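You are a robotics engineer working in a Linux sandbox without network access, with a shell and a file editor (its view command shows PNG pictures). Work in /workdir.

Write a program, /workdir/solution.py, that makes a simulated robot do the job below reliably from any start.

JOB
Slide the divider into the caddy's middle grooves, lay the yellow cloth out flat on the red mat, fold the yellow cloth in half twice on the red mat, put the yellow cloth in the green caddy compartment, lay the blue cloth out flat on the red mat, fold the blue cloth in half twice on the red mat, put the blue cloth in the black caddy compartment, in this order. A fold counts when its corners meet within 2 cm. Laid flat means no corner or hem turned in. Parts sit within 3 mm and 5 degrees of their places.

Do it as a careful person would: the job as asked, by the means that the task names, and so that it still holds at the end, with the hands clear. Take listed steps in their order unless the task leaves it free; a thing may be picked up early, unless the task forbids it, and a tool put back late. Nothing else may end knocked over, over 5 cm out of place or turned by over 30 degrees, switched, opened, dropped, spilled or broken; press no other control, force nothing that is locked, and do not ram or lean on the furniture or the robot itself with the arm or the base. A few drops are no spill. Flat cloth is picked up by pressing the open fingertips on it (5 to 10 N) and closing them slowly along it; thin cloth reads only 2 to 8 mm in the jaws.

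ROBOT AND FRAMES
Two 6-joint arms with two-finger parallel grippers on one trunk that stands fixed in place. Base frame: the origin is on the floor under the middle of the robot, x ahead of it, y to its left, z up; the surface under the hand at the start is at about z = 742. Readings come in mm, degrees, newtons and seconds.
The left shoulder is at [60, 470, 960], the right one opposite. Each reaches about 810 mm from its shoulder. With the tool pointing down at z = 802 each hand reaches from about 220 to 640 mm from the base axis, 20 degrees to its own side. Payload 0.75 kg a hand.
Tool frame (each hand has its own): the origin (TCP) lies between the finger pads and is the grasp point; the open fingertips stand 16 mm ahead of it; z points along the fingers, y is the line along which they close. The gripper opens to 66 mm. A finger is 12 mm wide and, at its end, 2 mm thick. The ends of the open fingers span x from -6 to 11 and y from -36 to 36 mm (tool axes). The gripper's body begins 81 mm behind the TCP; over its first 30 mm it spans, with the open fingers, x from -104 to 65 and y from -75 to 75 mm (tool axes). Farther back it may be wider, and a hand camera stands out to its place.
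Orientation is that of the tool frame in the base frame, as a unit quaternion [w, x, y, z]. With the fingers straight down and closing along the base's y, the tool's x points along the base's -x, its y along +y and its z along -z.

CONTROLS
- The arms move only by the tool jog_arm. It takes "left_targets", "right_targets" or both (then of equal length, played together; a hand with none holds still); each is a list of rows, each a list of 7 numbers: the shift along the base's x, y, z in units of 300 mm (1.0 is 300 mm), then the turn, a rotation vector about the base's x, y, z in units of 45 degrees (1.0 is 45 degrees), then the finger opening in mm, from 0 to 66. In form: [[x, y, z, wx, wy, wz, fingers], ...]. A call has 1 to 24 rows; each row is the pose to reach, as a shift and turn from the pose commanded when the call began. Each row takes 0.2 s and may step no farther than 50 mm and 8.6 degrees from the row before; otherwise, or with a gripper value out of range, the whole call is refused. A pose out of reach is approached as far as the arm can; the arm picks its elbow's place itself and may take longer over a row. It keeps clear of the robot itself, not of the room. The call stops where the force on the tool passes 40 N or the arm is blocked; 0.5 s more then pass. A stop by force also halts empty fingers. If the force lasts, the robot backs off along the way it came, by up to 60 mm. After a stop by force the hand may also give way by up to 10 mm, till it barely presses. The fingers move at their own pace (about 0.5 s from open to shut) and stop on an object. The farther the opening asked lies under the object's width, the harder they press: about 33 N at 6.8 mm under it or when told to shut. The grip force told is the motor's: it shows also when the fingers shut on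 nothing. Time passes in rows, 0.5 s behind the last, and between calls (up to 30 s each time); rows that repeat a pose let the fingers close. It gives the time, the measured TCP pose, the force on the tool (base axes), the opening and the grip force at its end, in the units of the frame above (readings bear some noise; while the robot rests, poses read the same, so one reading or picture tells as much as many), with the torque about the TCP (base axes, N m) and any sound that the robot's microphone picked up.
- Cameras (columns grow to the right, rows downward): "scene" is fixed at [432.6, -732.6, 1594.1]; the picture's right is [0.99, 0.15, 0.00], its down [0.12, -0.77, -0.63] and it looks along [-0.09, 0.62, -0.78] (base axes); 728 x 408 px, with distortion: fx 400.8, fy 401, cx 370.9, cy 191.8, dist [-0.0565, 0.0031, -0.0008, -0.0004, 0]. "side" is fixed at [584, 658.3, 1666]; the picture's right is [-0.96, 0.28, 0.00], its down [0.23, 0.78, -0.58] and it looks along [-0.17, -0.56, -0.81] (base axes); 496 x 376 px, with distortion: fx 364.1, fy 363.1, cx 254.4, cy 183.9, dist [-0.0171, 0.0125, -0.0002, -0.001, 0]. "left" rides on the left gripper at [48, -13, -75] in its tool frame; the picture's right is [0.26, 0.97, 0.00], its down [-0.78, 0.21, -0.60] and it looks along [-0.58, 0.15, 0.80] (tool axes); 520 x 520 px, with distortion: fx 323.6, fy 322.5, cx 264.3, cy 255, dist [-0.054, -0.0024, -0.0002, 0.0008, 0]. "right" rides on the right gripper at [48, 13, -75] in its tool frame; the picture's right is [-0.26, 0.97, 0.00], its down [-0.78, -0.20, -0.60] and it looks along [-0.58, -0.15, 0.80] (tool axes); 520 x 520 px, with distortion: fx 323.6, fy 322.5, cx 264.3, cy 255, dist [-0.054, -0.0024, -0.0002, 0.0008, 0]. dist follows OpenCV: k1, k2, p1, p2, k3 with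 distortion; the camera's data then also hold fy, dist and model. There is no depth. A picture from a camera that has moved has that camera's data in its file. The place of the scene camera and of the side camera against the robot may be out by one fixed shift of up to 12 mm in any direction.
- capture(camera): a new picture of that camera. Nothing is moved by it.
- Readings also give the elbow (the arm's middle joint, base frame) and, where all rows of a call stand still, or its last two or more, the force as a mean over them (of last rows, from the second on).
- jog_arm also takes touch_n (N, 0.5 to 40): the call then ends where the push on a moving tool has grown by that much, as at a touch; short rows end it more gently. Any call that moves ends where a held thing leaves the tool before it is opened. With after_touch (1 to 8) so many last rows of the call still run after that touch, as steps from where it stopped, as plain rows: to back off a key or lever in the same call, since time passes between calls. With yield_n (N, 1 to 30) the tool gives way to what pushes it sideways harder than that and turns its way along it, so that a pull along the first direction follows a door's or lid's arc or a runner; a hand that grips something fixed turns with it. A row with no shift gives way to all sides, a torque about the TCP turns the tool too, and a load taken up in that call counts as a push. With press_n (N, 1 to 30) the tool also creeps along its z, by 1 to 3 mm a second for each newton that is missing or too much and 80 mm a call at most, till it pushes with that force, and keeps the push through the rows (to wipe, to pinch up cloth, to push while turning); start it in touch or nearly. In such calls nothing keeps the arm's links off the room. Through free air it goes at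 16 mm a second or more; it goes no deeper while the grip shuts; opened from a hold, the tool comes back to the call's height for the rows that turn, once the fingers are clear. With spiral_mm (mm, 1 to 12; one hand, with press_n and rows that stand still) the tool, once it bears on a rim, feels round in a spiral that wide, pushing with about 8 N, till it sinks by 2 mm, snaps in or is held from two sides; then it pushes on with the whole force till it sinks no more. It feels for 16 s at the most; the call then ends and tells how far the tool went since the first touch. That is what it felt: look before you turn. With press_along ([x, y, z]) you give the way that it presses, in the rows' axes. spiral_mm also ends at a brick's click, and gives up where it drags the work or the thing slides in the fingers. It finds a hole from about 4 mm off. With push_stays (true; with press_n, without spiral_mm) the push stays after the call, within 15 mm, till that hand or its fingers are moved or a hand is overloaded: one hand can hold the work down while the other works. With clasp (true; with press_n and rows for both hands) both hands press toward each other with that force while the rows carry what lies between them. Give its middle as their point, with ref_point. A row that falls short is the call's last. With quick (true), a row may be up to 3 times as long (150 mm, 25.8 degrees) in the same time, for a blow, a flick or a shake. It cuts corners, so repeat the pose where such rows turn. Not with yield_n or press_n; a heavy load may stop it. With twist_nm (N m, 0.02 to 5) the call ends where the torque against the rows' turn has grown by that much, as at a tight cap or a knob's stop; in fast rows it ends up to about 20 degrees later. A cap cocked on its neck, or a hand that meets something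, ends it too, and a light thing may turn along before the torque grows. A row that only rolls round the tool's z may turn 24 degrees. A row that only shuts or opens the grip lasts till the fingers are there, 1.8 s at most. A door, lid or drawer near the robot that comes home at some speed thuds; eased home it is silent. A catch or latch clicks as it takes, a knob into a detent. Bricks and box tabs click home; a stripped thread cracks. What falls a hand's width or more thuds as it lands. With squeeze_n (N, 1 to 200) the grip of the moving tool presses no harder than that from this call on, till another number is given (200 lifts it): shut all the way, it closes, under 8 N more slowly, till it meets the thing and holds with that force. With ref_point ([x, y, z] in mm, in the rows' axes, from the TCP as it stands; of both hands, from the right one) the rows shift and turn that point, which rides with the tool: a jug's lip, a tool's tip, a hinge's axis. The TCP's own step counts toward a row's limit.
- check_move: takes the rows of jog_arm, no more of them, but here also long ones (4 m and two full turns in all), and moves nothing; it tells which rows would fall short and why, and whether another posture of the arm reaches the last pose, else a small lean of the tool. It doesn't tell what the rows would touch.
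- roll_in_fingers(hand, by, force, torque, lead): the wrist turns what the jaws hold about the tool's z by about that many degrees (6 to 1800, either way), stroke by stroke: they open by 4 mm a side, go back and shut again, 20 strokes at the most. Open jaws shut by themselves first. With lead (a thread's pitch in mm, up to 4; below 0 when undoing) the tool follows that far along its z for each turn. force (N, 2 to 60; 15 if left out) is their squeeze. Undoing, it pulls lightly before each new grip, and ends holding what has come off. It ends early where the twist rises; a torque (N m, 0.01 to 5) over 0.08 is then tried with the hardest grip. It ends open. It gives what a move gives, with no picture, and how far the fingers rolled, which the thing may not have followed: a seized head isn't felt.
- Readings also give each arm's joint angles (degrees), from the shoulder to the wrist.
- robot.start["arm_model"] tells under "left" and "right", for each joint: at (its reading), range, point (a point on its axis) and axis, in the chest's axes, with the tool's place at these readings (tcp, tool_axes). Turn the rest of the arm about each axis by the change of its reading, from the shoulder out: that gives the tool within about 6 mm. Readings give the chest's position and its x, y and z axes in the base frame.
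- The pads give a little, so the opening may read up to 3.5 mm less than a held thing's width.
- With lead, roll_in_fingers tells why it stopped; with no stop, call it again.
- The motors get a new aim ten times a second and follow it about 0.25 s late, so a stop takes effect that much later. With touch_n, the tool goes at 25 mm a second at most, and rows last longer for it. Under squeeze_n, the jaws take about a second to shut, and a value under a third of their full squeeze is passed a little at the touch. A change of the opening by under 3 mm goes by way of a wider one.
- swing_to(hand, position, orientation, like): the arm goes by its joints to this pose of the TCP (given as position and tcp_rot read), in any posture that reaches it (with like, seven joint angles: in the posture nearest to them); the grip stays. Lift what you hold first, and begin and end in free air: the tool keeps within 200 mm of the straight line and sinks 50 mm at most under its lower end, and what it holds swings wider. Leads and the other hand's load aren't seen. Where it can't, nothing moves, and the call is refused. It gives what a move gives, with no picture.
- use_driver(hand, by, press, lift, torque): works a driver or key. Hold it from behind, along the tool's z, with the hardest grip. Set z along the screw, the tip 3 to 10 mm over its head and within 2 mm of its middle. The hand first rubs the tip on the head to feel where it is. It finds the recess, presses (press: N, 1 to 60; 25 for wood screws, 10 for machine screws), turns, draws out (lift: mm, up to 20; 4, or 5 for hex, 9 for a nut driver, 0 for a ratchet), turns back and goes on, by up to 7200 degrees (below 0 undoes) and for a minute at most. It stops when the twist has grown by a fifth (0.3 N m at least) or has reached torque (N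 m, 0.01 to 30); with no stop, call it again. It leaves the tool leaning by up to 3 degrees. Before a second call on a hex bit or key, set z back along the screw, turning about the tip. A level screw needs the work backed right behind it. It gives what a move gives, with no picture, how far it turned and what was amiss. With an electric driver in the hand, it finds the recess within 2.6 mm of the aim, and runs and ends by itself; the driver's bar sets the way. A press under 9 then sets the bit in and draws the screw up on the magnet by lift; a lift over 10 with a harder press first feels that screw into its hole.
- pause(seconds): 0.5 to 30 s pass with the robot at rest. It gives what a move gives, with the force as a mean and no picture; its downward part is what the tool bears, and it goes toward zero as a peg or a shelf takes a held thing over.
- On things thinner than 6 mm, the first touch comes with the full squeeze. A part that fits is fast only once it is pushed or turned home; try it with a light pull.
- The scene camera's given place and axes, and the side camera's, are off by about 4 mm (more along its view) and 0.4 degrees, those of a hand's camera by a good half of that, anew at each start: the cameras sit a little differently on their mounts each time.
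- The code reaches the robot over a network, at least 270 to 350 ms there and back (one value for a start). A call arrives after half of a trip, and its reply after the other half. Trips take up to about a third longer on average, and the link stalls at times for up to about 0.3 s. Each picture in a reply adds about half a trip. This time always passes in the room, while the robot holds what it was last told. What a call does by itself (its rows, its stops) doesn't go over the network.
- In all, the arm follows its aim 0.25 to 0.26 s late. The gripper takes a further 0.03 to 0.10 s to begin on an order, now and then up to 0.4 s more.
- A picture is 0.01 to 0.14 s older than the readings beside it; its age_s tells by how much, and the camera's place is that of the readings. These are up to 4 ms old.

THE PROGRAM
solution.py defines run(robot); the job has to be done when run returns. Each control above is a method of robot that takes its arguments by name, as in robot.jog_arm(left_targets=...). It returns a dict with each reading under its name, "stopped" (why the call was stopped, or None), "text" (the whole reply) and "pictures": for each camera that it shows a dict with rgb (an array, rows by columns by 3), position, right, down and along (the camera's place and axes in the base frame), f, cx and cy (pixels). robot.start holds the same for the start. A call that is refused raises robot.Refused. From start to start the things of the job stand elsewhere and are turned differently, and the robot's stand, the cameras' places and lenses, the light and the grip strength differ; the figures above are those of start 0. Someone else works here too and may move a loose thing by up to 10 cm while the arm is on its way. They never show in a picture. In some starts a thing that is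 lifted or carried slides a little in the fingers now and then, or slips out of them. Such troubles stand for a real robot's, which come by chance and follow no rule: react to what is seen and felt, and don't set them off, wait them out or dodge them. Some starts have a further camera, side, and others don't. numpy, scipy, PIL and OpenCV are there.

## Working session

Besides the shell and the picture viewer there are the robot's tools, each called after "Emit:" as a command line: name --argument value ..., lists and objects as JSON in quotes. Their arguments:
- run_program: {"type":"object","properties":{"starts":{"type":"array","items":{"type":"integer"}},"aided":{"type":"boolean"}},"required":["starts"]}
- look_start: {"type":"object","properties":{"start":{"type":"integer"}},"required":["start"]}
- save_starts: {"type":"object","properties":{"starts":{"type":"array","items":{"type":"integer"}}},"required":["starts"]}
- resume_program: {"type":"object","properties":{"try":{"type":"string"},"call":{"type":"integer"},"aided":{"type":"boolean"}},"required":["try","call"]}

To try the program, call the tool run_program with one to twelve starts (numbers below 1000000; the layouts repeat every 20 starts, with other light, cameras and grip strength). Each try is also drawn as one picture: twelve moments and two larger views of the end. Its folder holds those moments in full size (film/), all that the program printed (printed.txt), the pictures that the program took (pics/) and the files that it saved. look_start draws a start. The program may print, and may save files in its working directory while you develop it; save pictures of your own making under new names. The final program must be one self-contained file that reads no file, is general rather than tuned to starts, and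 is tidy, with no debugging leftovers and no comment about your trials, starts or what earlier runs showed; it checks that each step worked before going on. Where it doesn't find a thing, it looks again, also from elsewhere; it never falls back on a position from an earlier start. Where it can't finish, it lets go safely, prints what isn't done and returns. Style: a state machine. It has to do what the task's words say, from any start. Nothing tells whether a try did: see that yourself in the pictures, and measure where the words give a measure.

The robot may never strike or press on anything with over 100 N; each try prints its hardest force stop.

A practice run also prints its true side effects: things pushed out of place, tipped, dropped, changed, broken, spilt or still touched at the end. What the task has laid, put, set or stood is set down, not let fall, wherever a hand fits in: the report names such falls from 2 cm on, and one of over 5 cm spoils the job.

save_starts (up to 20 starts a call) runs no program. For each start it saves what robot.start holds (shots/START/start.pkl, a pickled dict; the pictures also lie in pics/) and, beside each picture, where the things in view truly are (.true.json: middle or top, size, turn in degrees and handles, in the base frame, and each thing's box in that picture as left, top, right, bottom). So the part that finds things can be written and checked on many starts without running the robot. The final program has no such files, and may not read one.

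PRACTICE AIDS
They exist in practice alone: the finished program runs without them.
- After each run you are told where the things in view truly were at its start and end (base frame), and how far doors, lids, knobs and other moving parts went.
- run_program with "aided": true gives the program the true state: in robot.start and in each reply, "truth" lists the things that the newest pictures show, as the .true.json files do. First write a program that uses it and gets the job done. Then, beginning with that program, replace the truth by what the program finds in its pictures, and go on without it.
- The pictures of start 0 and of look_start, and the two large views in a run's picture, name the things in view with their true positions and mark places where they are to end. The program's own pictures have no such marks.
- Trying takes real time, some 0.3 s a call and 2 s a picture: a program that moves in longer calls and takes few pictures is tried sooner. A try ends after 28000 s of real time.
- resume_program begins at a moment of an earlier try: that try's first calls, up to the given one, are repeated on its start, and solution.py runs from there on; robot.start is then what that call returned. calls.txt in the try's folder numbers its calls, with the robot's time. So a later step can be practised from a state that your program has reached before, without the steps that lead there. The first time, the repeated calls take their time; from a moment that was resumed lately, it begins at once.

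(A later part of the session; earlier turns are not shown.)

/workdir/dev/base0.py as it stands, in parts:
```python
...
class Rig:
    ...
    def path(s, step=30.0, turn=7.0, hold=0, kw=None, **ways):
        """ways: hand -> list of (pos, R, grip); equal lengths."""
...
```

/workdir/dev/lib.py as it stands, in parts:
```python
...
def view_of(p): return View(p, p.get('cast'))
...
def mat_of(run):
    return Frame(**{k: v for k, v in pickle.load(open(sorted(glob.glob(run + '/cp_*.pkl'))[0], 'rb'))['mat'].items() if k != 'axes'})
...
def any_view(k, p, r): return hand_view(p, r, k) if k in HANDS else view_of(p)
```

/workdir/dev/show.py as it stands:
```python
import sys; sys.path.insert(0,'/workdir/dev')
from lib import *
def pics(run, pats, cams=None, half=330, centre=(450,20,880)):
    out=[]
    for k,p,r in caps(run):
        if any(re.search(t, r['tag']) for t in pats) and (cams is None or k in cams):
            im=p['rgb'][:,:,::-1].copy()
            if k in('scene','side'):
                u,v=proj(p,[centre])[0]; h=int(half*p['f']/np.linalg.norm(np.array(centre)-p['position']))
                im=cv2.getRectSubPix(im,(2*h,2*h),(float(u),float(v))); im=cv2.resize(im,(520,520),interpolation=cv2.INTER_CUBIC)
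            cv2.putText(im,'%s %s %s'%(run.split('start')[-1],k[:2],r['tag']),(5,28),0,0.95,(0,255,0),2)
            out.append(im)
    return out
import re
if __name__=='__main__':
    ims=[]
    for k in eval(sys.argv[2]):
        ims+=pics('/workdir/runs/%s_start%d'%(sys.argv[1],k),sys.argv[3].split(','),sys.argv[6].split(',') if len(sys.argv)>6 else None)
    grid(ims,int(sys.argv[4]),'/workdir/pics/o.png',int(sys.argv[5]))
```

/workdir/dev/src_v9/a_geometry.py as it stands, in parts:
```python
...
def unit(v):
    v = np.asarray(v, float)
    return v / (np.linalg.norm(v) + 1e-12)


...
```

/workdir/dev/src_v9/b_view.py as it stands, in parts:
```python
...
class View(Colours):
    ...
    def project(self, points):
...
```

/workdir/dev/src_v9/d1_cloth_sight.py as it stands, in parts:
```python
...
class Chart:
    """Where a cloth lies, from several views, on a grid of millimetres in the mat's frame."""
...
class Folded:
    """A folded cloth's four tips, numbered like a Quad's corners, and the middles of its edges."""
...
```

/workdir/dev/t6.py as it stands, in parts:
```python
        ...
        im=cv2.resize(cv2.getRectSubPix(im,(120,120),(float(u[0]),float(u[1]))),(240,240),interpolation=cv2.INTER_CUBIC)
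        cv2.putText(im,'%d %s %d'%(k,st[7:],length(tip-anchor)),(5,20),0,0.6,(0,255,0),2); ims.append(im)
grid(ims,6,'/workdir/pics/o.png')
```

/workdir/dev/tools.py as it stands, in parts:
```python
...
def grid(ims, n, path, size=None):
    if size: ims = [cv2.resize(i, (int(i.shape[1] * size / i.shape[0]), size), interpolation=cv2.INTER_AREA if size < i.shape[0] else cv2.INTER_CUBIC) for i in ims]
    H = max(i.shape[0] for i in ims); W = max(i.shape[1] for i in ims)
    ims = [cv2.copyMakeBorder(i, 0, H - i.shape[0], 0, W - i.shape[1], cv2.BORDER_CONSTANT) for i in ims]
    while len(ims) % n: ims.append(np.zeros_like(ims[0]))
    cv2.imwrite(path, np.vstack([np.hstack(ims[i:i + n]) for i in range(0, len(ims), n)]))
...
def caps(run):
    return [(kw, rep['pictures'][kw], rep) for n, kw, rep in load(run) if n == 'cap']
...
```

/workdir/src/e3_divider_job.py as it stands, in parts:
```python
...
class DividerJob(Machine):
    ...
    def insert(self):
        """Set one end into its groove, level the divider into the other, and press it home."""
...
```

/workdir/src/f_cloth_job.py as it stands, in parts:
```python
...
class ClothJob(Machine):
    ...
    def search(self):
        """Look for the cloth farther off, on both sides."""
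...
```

View /workdir/pics/o1.png

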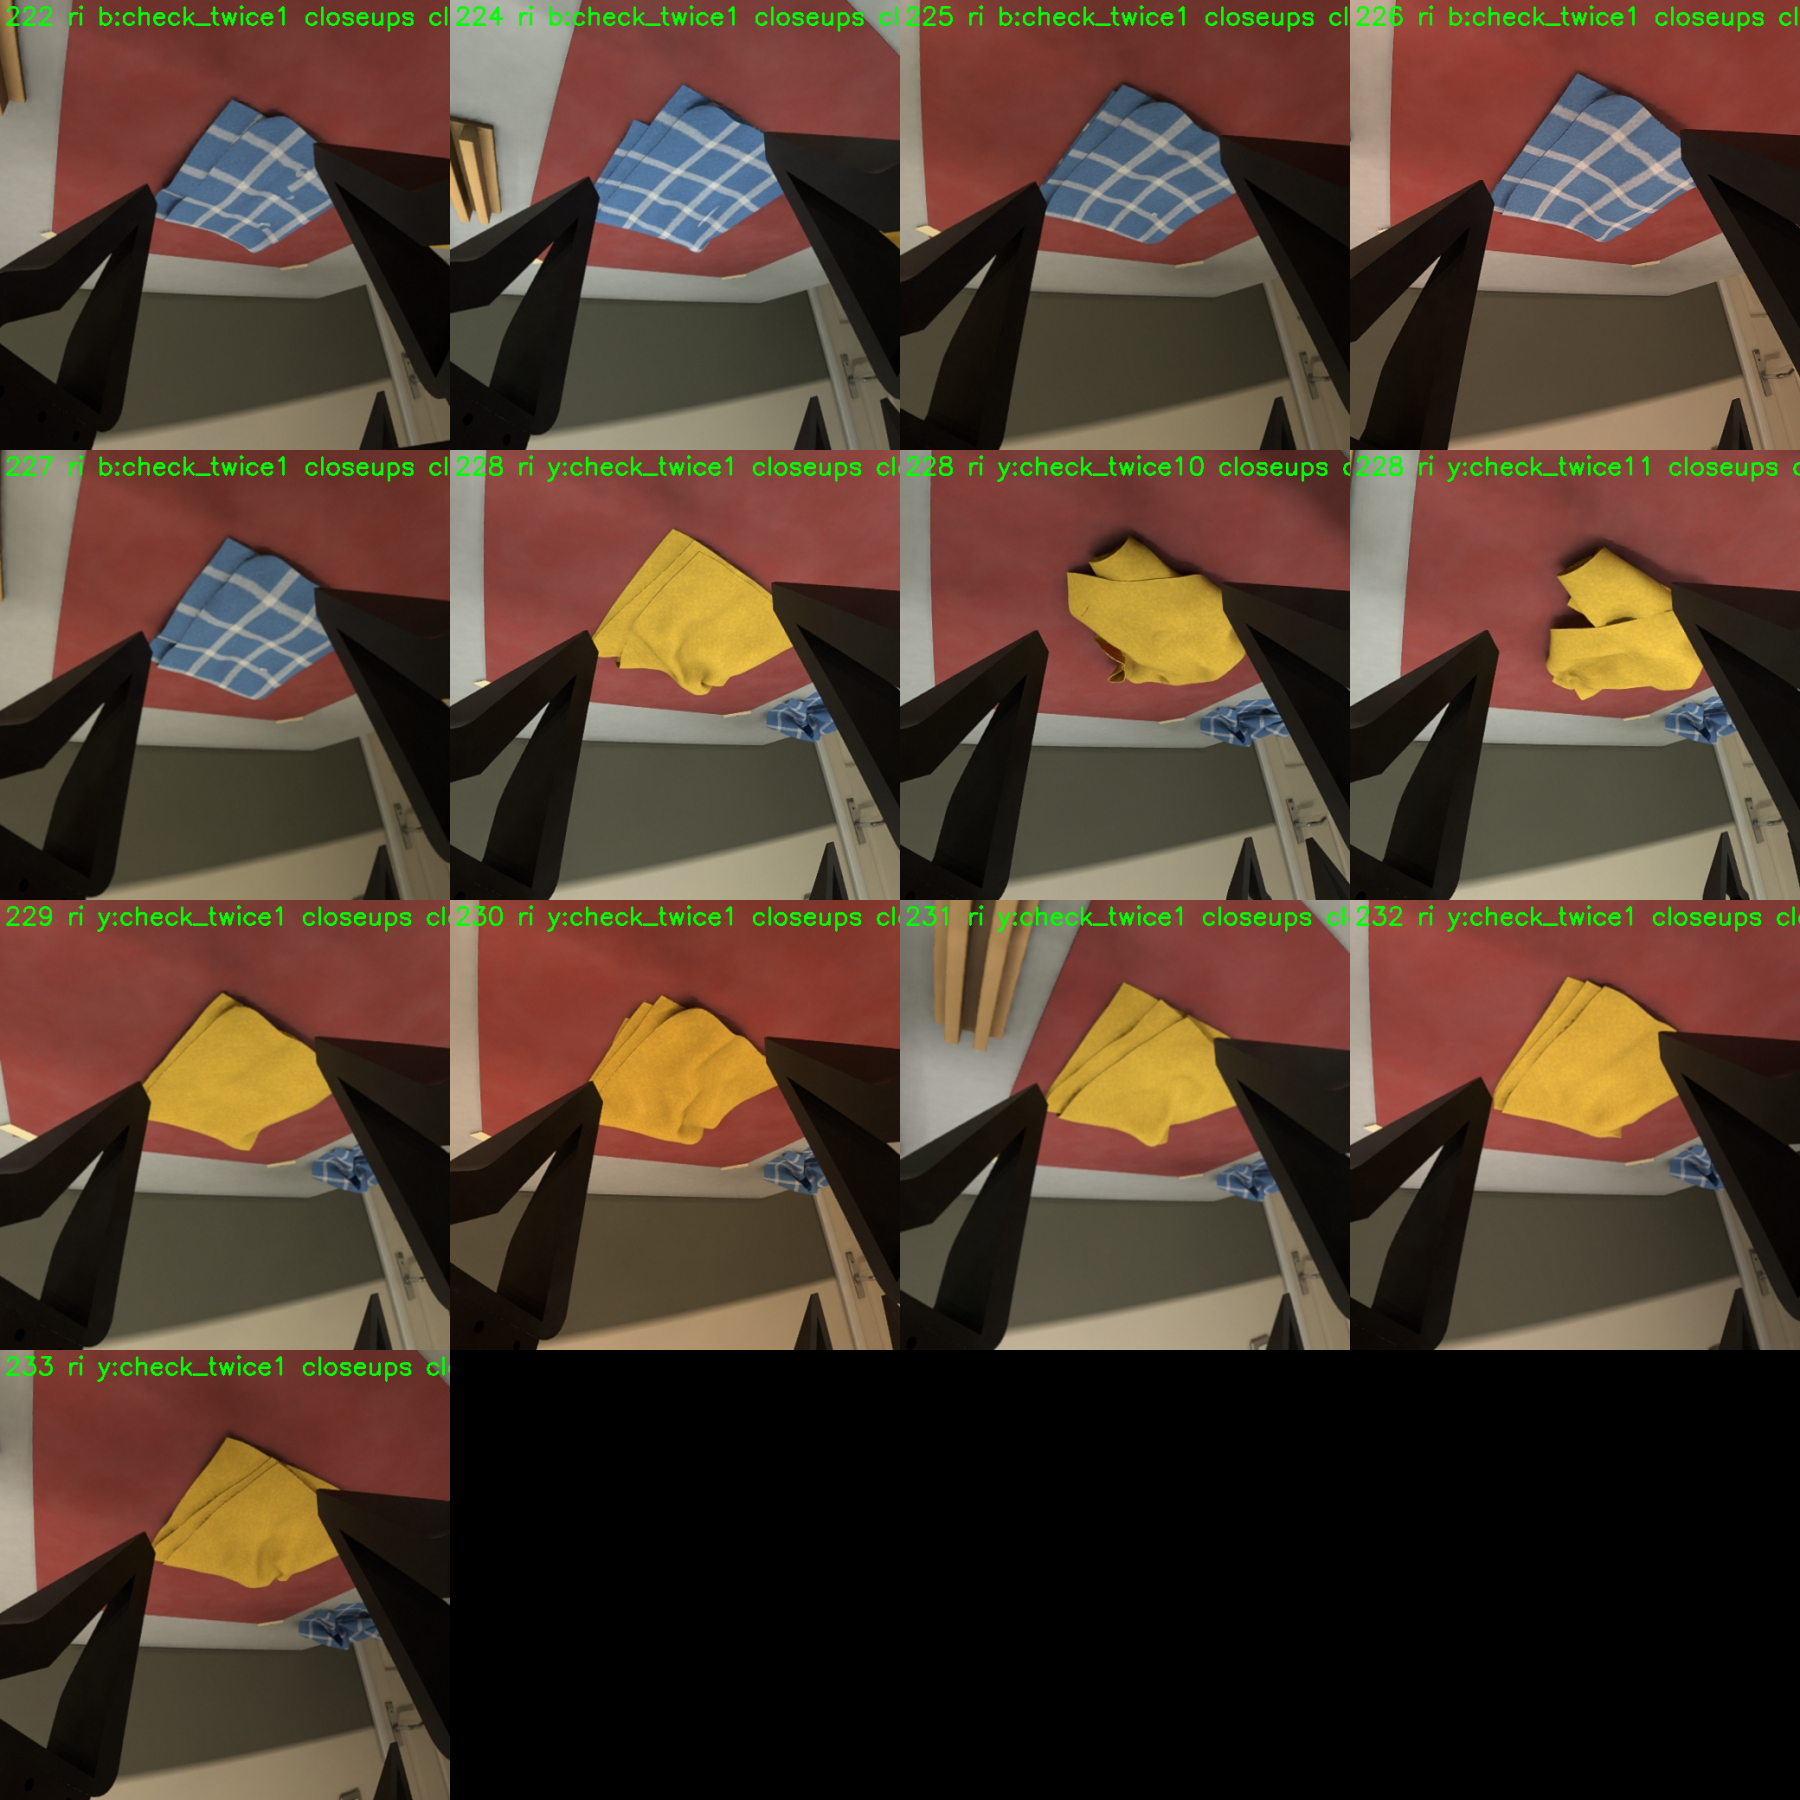

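View /workdir/pics/o.png

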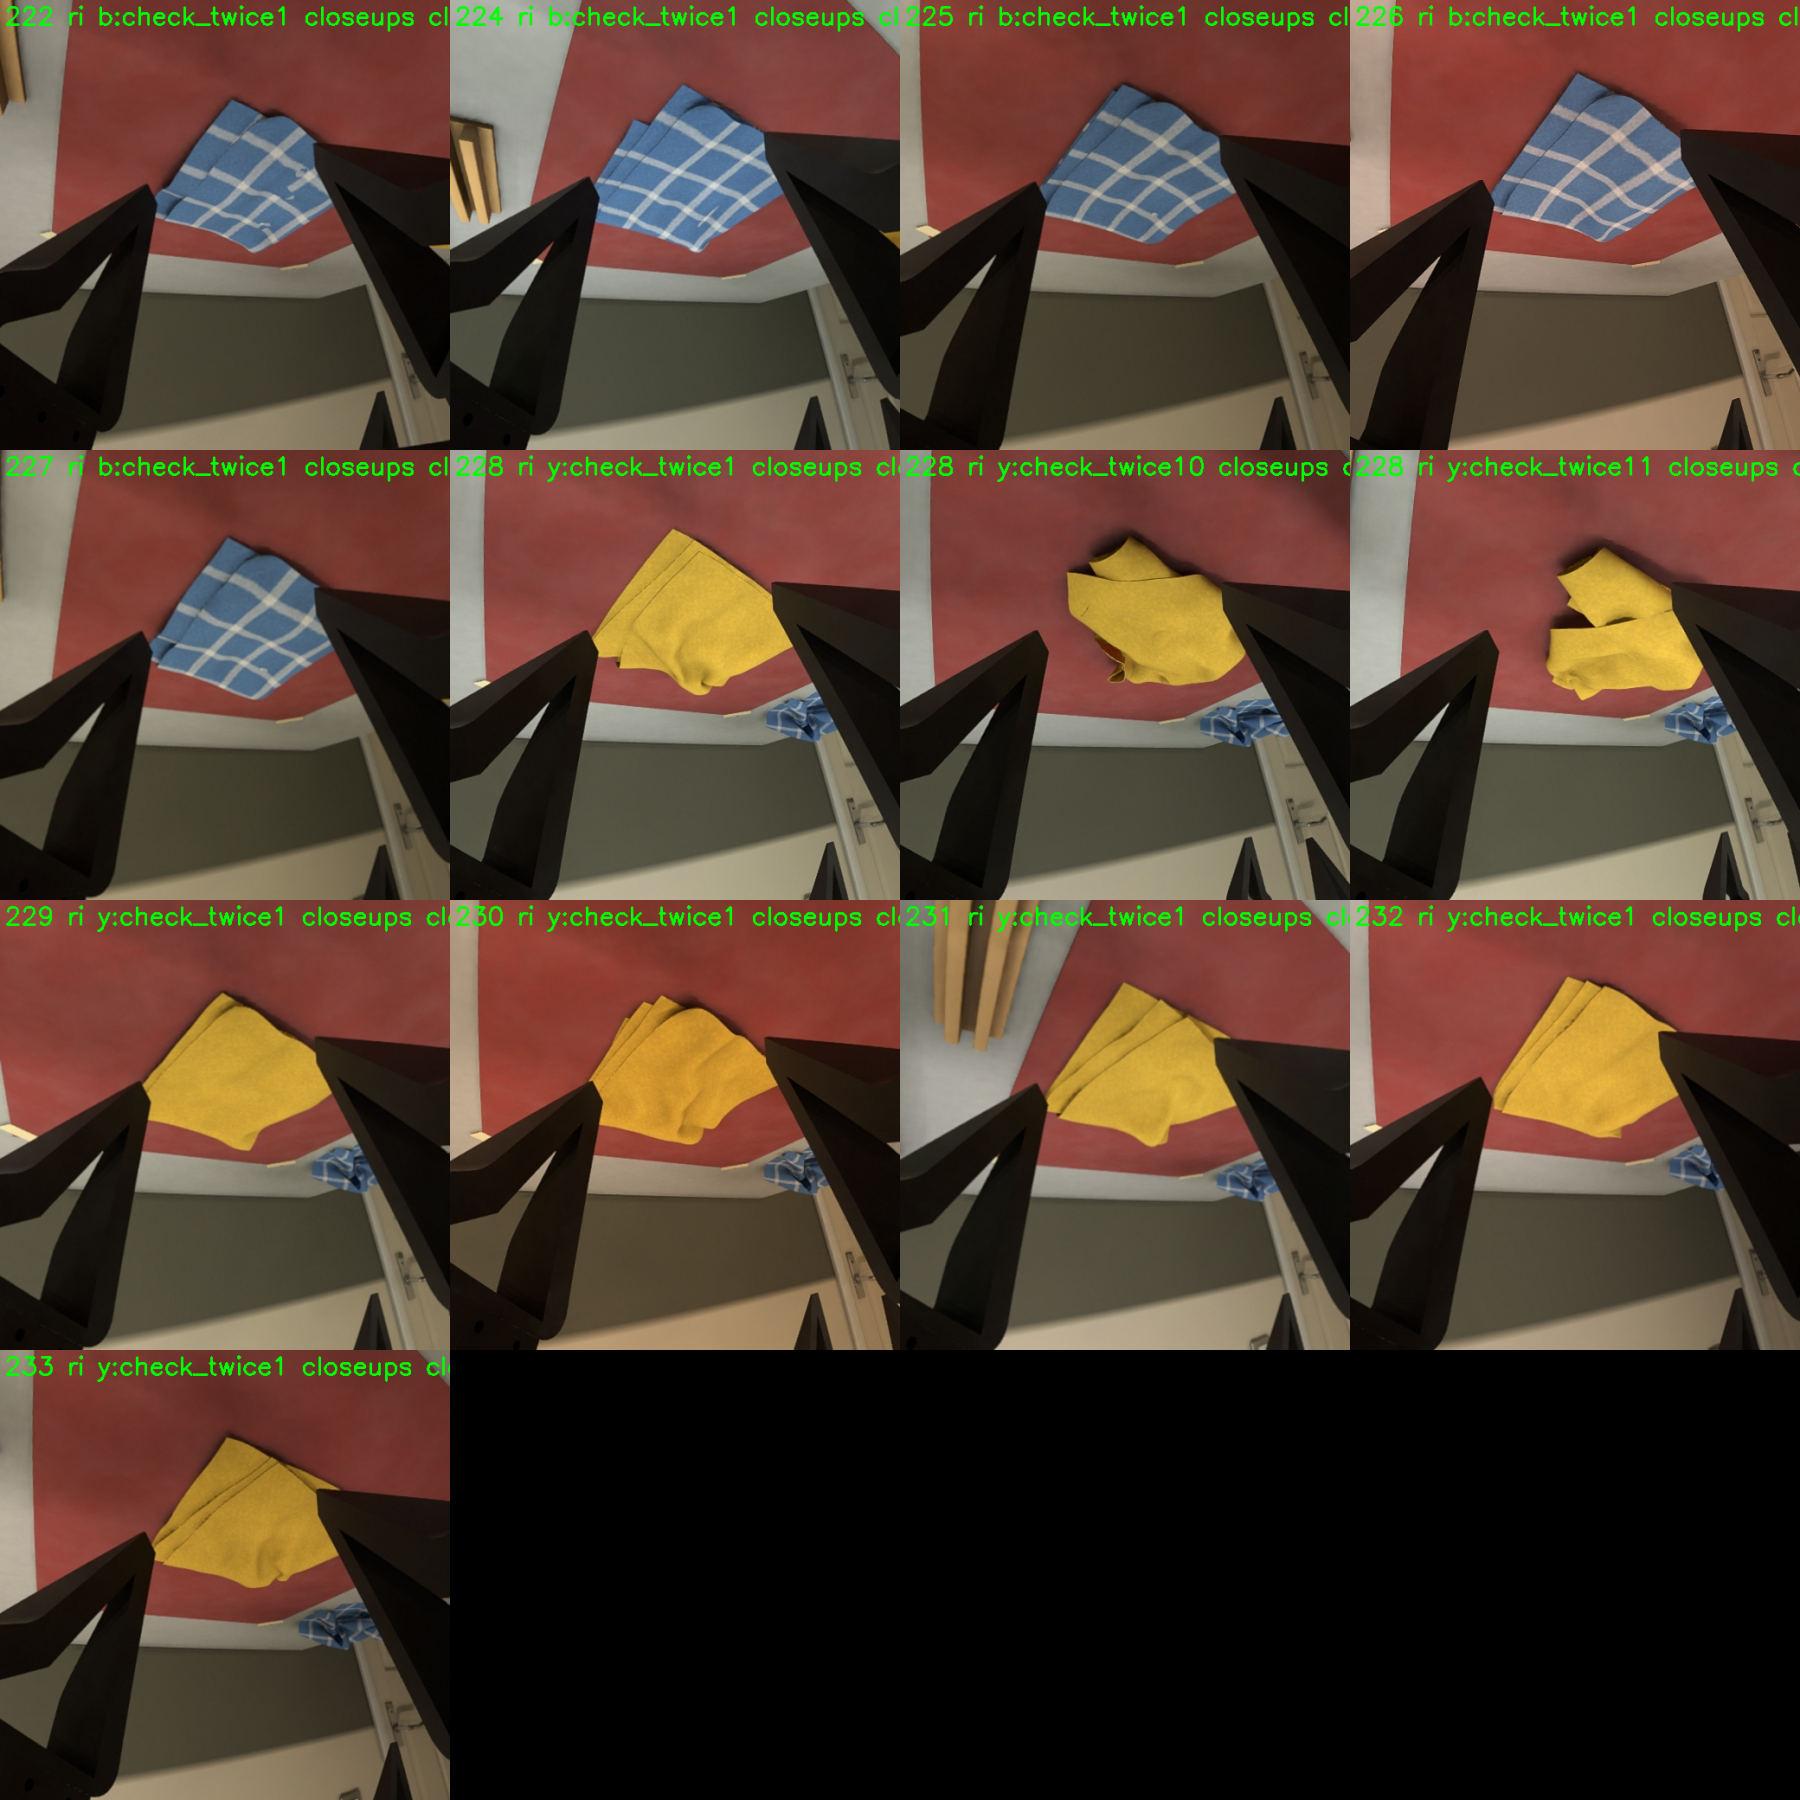

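```bash
cd /workdir/runs; for r in 029_start{219,220,221,212} 030_start{222,226,228,229,231,232,233}; do echo "--- $r"; grep -E "fold_twice1 (lay|let_go)|PINCH .:fold_twice1|== .:check_twice1 " $r/trace.txt | sed -E 's/F\[[^]]*\]//g; s/ +/ /g; s/^#[0-9]+ .:fold_twice1//' | cut -c1-260; done
```

```text
--- 029_start219
PINCH y:fold_twice1 True [('left', 1.9, 21.7, [5.8, -2.2, -0.8])]
 lay t=387.2 n12 | l tip[246.9 49.9 890. ] aim[246.1 50.5 900.8] yaw92 lean[ 0. -13.] o1.9 g22 | r tip[249.9 -97.1 903.5] aim[ 245.7 -101. 900.2] yaw93 lean[-0. 14.] o1.9 g20
 lay t=391.4 n11 | l tip[454.8 46.9 756.1] aim[465.9 51.5 752.7] yaw92 lean[-10. -14.] o1.9 g22 | r tip[ 453.3 -100.2 752.8] aim[ 465.5 -101.5 752.1] yaw93 lean[-11. 15.] o1.9 g20
 let_go t=393.8 n6 | l tip[479.2 62.4 807.5] aim[476.5 58. 826.7] yaw92 lean[-11. -13.] o22.0 g0 | r tip[ 478.7 -114.1 808.4] aim[ 475.2 -111.5 824.6] yaw93 lean[-12. 14.] o21.6 g0
== y:check_twice1 -> stow t=402 real=1181 23.0k [143 147 138 148] b[4 6 5 6] 
--- 029_start220
PINCH y:fold_twice1 True [('left', 2.1, 32.7, [3.2, -1.5, -0.3])]
 lay t=426.6 n13 | l tip[243.4 45.6 887.2] aim[246. 48.3 901. ] yaw89 lean[ -1. -15.] o1.7 g32 | r tip[253. -94.7 907.3] aim[245.8 -98.3 900.9] yaw91 lean[ 1. 16.] o1.3 g32
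 lay t=430.7 n11 | l tip[454.2 47.5 755.9] aim[465.9 49.3 753. ] yaw90 lean[-10. -16.] o1.7 g31 | r tip[454.3 -97.7 754.4] aim[465.7 -99.1 752.9] yaw91 lean[-10. 16.] o1.3 g32
 let_go t=432.9 n6 | l tip[478.2 66.7 805.9] aim[476.2 60.1 826.4] yaw90 lean[-11. -15.] o21.9 g0 | r tip[ 477.5 -115.6 811.1] aim[ 475.9 -110.3 826.3] yaw90 lean[-12. 16.] o21.8 g0
== y:check_twice1 -> stow t=441 real=1187 22.9k [152 146 134 143] b[5 6 5 7] 
--- 029_start221
--- 029_start212
--- 030_start222
PINCH b:fold_twice1 True [('left', 1.8, 31.8, [1.1, -5.9, 2.0])]
 lay t=377.7 n13 | l tip[246.8 30.1 887.5] aim[246. 29.7 900.9] yaw89 lean[ -1. -15.] o1.7 g32 | r tip[ 252.2 -109.4 907.7] aim[ 246.2 -113.7 900.9] yaw89 lean[ 1. 16.] o1.5 g32
 lay t=380.8 n11 | l tip[456.1 28.6 757.3] aim[465.9 30.6 753. ] yaw90 lean[ -9. -18.] o1.7 g32 | r tip[ 456.9 -113.1 755.7] aim[ 466. -114.7 753. ] yaw89 lean[-10. 16.] o1.5 g32
 let_go t=383.1 n6 | l tip[478.4 45.7 809.9] aim[477.2 42.2 826.2] yaw90 lean[ -9. -18.] o21.7 g0 | r tip[ 477.9 -129.7 809.3] aim[ 478.5 -125.7 826.5] yaw89 lean[-11. 16.] o22.4 g0
== b:check_twice1 -> take_packet t=391 real=1012 21.4k [152 143 130 140] b[ 9 4 12 8] 
--- 030_start226
PINCH b:fold_twice1 True [('left', 1.8, 28.5, [-1.9, -3.9, 1.3])]
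 lay t=370.7 n13 | l tip[246.4 30.6 886.5] aim[246. 31.7 900.6] yaw89 lean[ -1. -15.] o1.8 g28 | r tip[ 250.9 -113.1 907.7] aim[ 245.8 -115.2 900.6] yaw89 lean[ 1. 16.] o1.5 g31
 lay t=373.8 n11 | l tip[456.9 32.1 756.3] aim[465.6 32.3 752.7] yaw88 lean[ -9. -18.] o1.8 g29 | r tip[ 456. -114. 755.8] aim[ 465.8 -116. 752.8] yaw88 lean[-10. 16.] o1.4 g31
 let_go t=376.0 n6 | l tip[479.7 50.2 806.7] aim[477.8 45.7 825.8] yaw89 lean[ -9. -19.] o21.9 g0 | r tip[ 478.5 -129.5 810.6] aim[ 477.4 -126.1 826.2] yaw88 lean[-11. 16.] o22.1 g0
== b:check_twice1 -> take_packet t=384 real=972 20.8k [140 145 134 142] b[9 5 8 8] 
--- 030_start228
PINCH y:fold_twice1 True [('left', 8.2, 15.4, [-0.1, -4.0, -0.6])]
PINCH y:fold_twice1 True [('left', 3.0, 20.1, [1.9, -4.2, -0.7])]
 lay t=394.7 n13 | l tip[238.5 26.5 882.4] aim[245.3 28.8 900.2] yaw90 lean[ -1. -15.] o1.9 g20 | r tip[ 250.6 -109.3 907.5] aim[ 245.9 -113.3 900.6] yaw91 lean[ 0. 16.] o1.3 g20
 lay t=397.7 n11 | l tip[455.7 28.9 758.6] aim[465.6 29.9 752.9] yaw90 lean[ -8. -18.] o1.9 g20 | r tip[ 454.7 -108.1 755.3] aim[ 465.7 -114.1 752.7] yaw90 lean[-10. 16.] o1.3 g20
 let_go t=400.1 n6 | l tip[477.7 49.8 803.1] aim[475.6 42.5 825.8] yaw90 lean[ -8. -18.] o21.5 g0 | r tip[ 480.4 -127.6 809.9] aim[ 476.2 -120.5 826.1] yaw90 lean[-12. 15.] o21.4 g0
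== y:check_twice1 -> take_packet t=409 real=1094 21.9k [154 143 137 128] b[ 7 7 13 8] 
--- 030_start229
PINCH y:fold_twice1 True [('left', 1.7, 32.9, [1.8, -1.3, 0.3])]
 lay t=453.2 n13 | l tip[243.9 35.2 887. ] aim[246.8 34.2 900.2] yaw91 lean[ -0. -13.] o1.6 g33 | r tip[ 252.6 -114.6 908.4] aim[ 246. -117.7 900.7] yaw90 lean[ 1. 14.] o1.4 g33
 lay t=456.5 n11 | l tip[460.1 32.6 753.7] aim[466. 34.8 752.4] yaw92 lean[ -9. -15.] o1.9 g33 | r tip[ 458.7 -116.7 755.9] aim[ 465.9 -118.5 752.9] yaw90 lean[-10. 14.] o1.4 g33
 let_go t=458.8 n6 | l tip[483.3 45.5 812.5] aim[481.2 44.5 826.2] yaw92 lean[ -7. -17.] o21.7 g0 | r tip[ 480.2 -128.6 810.2] aim[ 480.6 -127.7 826.6] yaw90 lean[-11. 14.] o22.2 g0
== y:check_twice1 -> take_packet t=467 real=1296 22.4k [141 150 128 152] b[6 6 5 9] 
--- 030_start231
PINCH y:fold_twice1 True [('left', 2.2, 20.9, [5.2, -1.6, 0.8])]
 lay t=345.6 n13 | l tip[241.4 33.9 885.8] aim[246.3 33.9 900. ] yaw91 lean[ -1. -13.] o1.9 g20 | r tip[ 254.6 -114.5 908.9] aim[ 246.1 -117.4 900.8] yaw91 lean[ 0. 14.] o1.6 g23
 lay t=348.6 n11 | l tip[458.7 34.1 755.4] aim[465.6 34.6 752. ] yaw92 lean[-10. -14.] o1.9 g21 | r tip[ 454.2 -117.7 753.9] aim[ 465.9 -118.3 752.9] yaw91 lean[-10. 14.] o1.6 g23
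 let_go t=351.1 n6 | l tip[480. 47.4 806.4] aim[479.7 45.3 826.1] yaw92 lean[-10. -15.] o22.0 g0 | r tip[ 475.6 -131.5 811.4] aim[ 476.1 -129.1 826.5] yaw91 lean[-12. 14.] o21.4 g0
== y:check_twice1 -> peel t=359 real=1010 24.4k [147 145 133 149] b[ 6 6 7 26] 
--- 030_start232
PINCH y:fold_twice1 True [('left', 2.1, 27.3, [6.5, -4.1, 0.8])]
 lay t=366.1 n13 | l tip[249. 31.5 885.6] aim[246.1 32. 900.8] yaw93 lean[ 1. -15.] o2.1 g27 | r tip[ 249.3 -110.3 904.1] aim[ 246.1 -116.1 900.9] yaw91 lean[-0. 16.] o1.8 g28
 lay t=369.2 n11 | l tip[456.4 28.6 756.1] aim[466. 33. 752.9] yaw93 lean[-10. -14.] o2.1 g27 | r tip[ 458.6 -117. 754.2] aim[ 465.9 -117.1 753. ] yaw91 lean[-10. 15.] o1.8 g27
 let_go t=371.4 n6 | l tip[480.9 43.5 814.2] aim[477.9 39.5 826.6] yaw93 lean[ -9. -15.] o22.2 g0 | r tip[ 480.1 -133.4 808.1] aim[ 480.4 -128.4 826.7] yaw90 lean[-12. 14.] o21.6 g0
== y:check_twice1 -> take_packet t=379 real=1046 22.6k [154 140 126 138] b[11 6 9 7] 
--- 030_start233
PINCH y:fold_twice1 True [('left', 1.7, 33.1, [0.3, -1.9, 1.1])]
 lay t=355.0 n12 | l tip[243. 34.4 886.5] aim[246. 34.1 901. ] yaw89 lean[ -1. -12.] o1.7 g33 | r tip[ 251.7 -114.4 907.4] aim[ 245.9 -118.1 900.9] yaw90 lean[ 1. 14.] o1.5 g28
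 lay t=358.1 n11 | l tip[457.7 33.6 755.9] aim[466. 35.1 753.1] yaw90 lean[-10. -14.] o1.6 g33 | r tip[ 455.9 -118.6 755.2] aim[ 465.8 -119.1 753. ] yaw89 lean[-10. 15.] o1.5 g28
 let_go t=360.4 n6 | l tip[479.6 47.2 809. ] aim[479.7 44.7 826.8] yaw89 lean[-12. -14.] o21.6 g0 | r tip[ 477. -131.8 810.4] aim[ 477.3 -129.8 826.7] yaw90 lean[-11. 14.] o21.6 g0
== y:check_twice1 -> take_packet t=368 real=992 23.9k [141 147 141 149] b[ 2 6 7 27] 
```

```bash
cd /workdir/dev; rm -f ../pics/o.png; cat charts.py | head -30; python show.py 029 "[182,205,210,211,212,213,214,215,216,219,220,221]" "check_twice1 .*closeup" 4 450
```

```text
import sys; sys.path.insert(0,'/workdir/dev')
from lib import *
import re
def pinches(run, state):
    """fingertip pairs where the hands came down in that state"""
    out=[]; lines=[l for l in open(run+'/trace.txt') if (' '+state+' ') in l and 'pinch' in l]
    for l in lines[1:2]:
        for m in re.finditer(r'\| (\w) tip\[([^\]]*)\] aim\S*.*? yaw(-?\d+).*? o([\d.]+)', l):
            tip=np.array(m.group(2).split(),float)[:2]; d=toward(float(m.group(3))+90)*float(m.group(4))/2
            out+= [tip+d, tip-d]
    ops=re.findall(r' o([\d.]+) g(\d+)', lines[-1]) if lines else []
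    return out, ' '.join('%s/%s'%o for o in ops)
def chart_img(run, state, crop=(60,560,0,500), scale=0.62, sub='see', marks_from=None):
    vs=[view_of(p) for k,p,r in caps(run) if r['tag'].startswith(state+' ') and re.search(sub, r['tag'])]
    if not vs: return None
    ch=Chart(mat_of(run),'yellow' if state[0]=='y' else 'blue',vs); marks,ops=pinches(run,marks_from or state)
    im=draw_chart(ch,vs,1.0,marks)
    im=im[crop[0]:crop[1], im.shape[1]-crop[3]:im.shape[1]-crop[2]].copy()
    cv2.putText(im,'%s %s %d %s'%(run.split('start')[-1],state[2:].replace('take_','')[:4]+state[-1],ch.area//1000,ops),(5,26),0,0.9,(255,255,255),2)
    return cv2.resize(im,None,fx=scale,fy=scale,interpolation=cv2.INTER_AREA)
def states(run): return [l.split()[1] for l in open(run+'/trace.txt') if l.startswith('==')]
if __name__=='__main__':
    ims=[]
    for k in eval(sys.argv[2]):
        run='/workdir/runs/%s_start%d'%(sys.argv[1],k)
        for st in states(run):
            if any(re.search(t,st) for t in sys.argv[3].split(',')):
                im=chart_img(run,st,scale=float(sys.argv[5]) if len(sys.argv)>5 else 0.62)
                if im is not None: ims.append(im)
    grid(ims,int(sys.argv[4]),'/workdir/pics/o.png')
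```

View /workdir/pics/o.png

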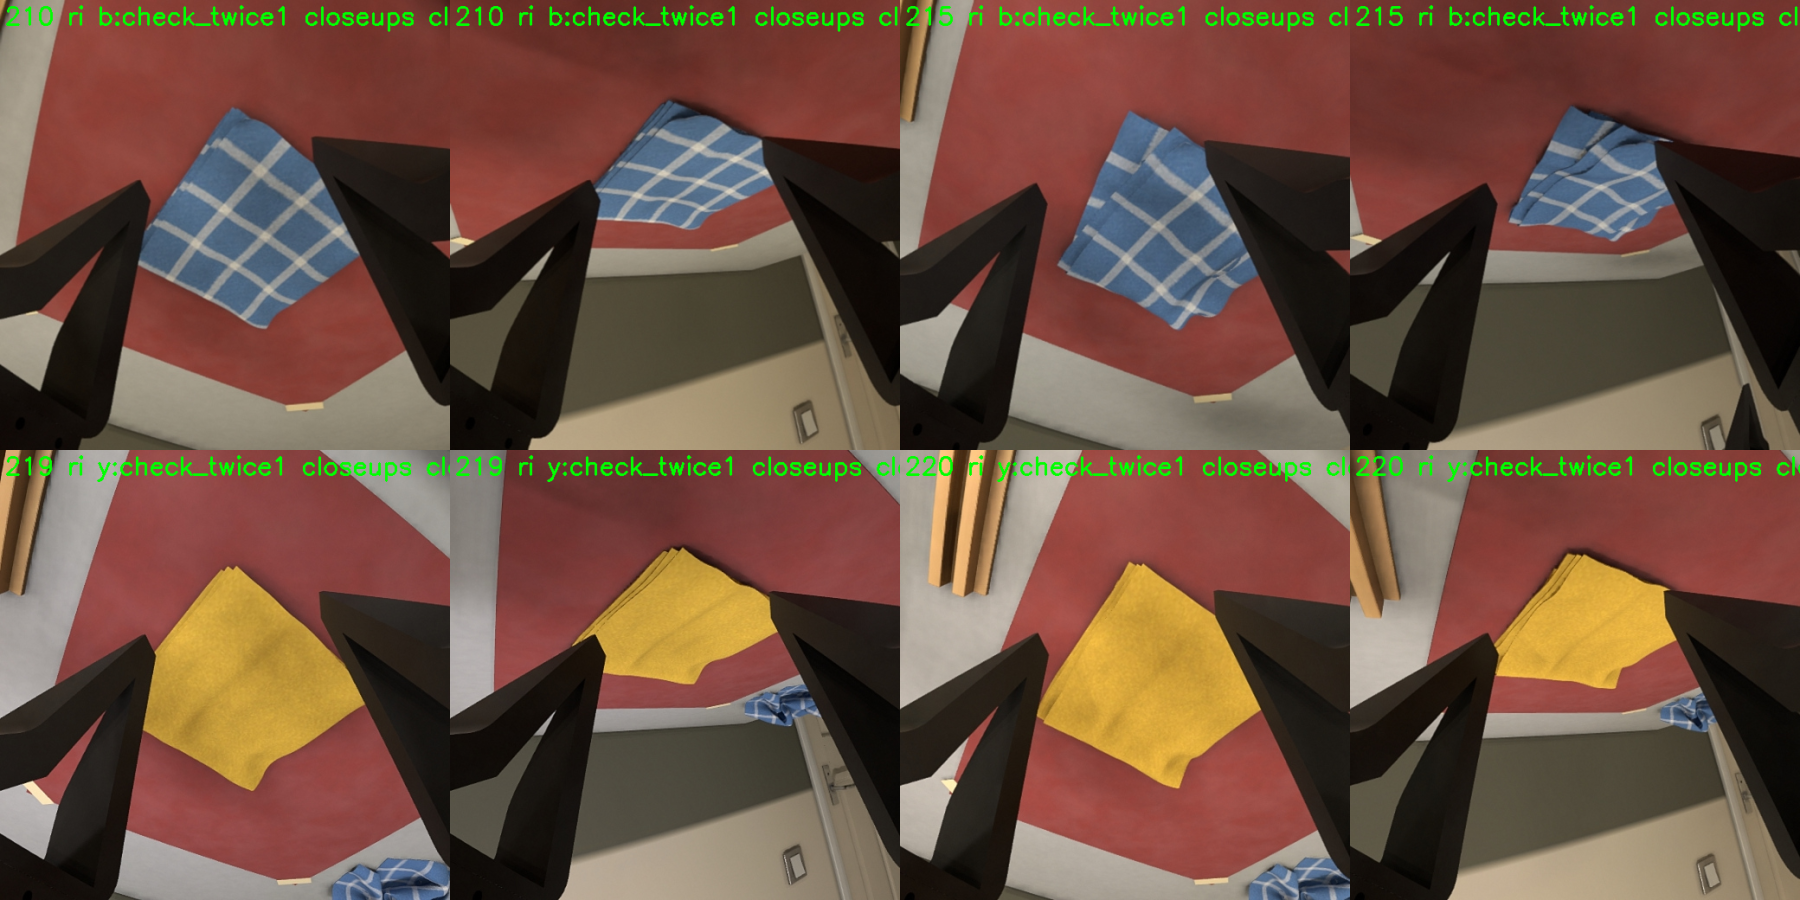

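```bash
cd /workdir/dev; cat > t20.py <<'EOF'
import sys; sys.path.insert(0,'/workdir/dev')
from lib import *
import re
# ortho crops around tip K in given states: RUN starts stateRegex K ncols size
ims=[]
for k in eval(sys.argv[2]):
    run='/workdir/runs/%s_start%d'%(sys.argv[1],k); C=caps(run)
    sts=[l.split() for l in open(run+'/trace.txt') if l.startswith('==') and '->' in l]
    tags=[s[1] for s in sts if re.search(sys.argv[3],s[1]+'>'+s[3])]
    for t in tags:
        col='yellow' if t[0]=='y' else 'blue'
        top=[(c,p,r) for c,p,r in C if r['tag'].startswith(t+' ') and 'closeup' not in r['tag']]
        ch=Chart(mat_of(run),col,[any_view(*e) for e in top])
        for K in eval(sys.argv[4]):
          tip=Folded(ch).tips[K]; mid=tip+25*unit(ch.middle-tip)
          for c,p,r in top:
            if c==('right' if K in (1,2) else 'left'):
                v=view_of(p); g=np.stack(np.meshgrid(np.arange(45,-45,-0.3),np.arange(45,-45,-0.3),indexing='ij'),-1)+mid
                px=v.project(np.c_[g.reshape(-1,2),np.full(g.size//2,745)]).astype(np.float32).reshape(*g.shape[:2],2)
                im=cv2.remap(p['rgb'][:,:,::-1].copy(),px,None,cv2.INTER_CUBIC); im=(255*(im/255.)**0.8).astype(np.uint8)
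                cv2.line(im,(10,290),(77,290),(255,255,255),2); cv2.putText(im,'%d %s %d'%(k,t,K),(5,20),0,0.6,(0,255,0),2); ims.append(im)
grid(ims,int(sys.argv[5]),'/workdir/pics/o.png',int(sys.argv[6]))
EOF
rm -f ../pics/o.png; python t20.py 030 "[222,224,225,226,227,229,230,232]" "inspect.*>fold_once|check_once1>" "[0,1,2]" 6 240; grep -h -E "fold_once1 lay" ../runs/030_start{222,226,229,232}/trace.txt | sed -E 's/F\[[^]]*\]//g; s/ +/ /g; s/^#[0-9]+ .:fold_once1//' | cut -c1-260
```

```text
(no output)
```

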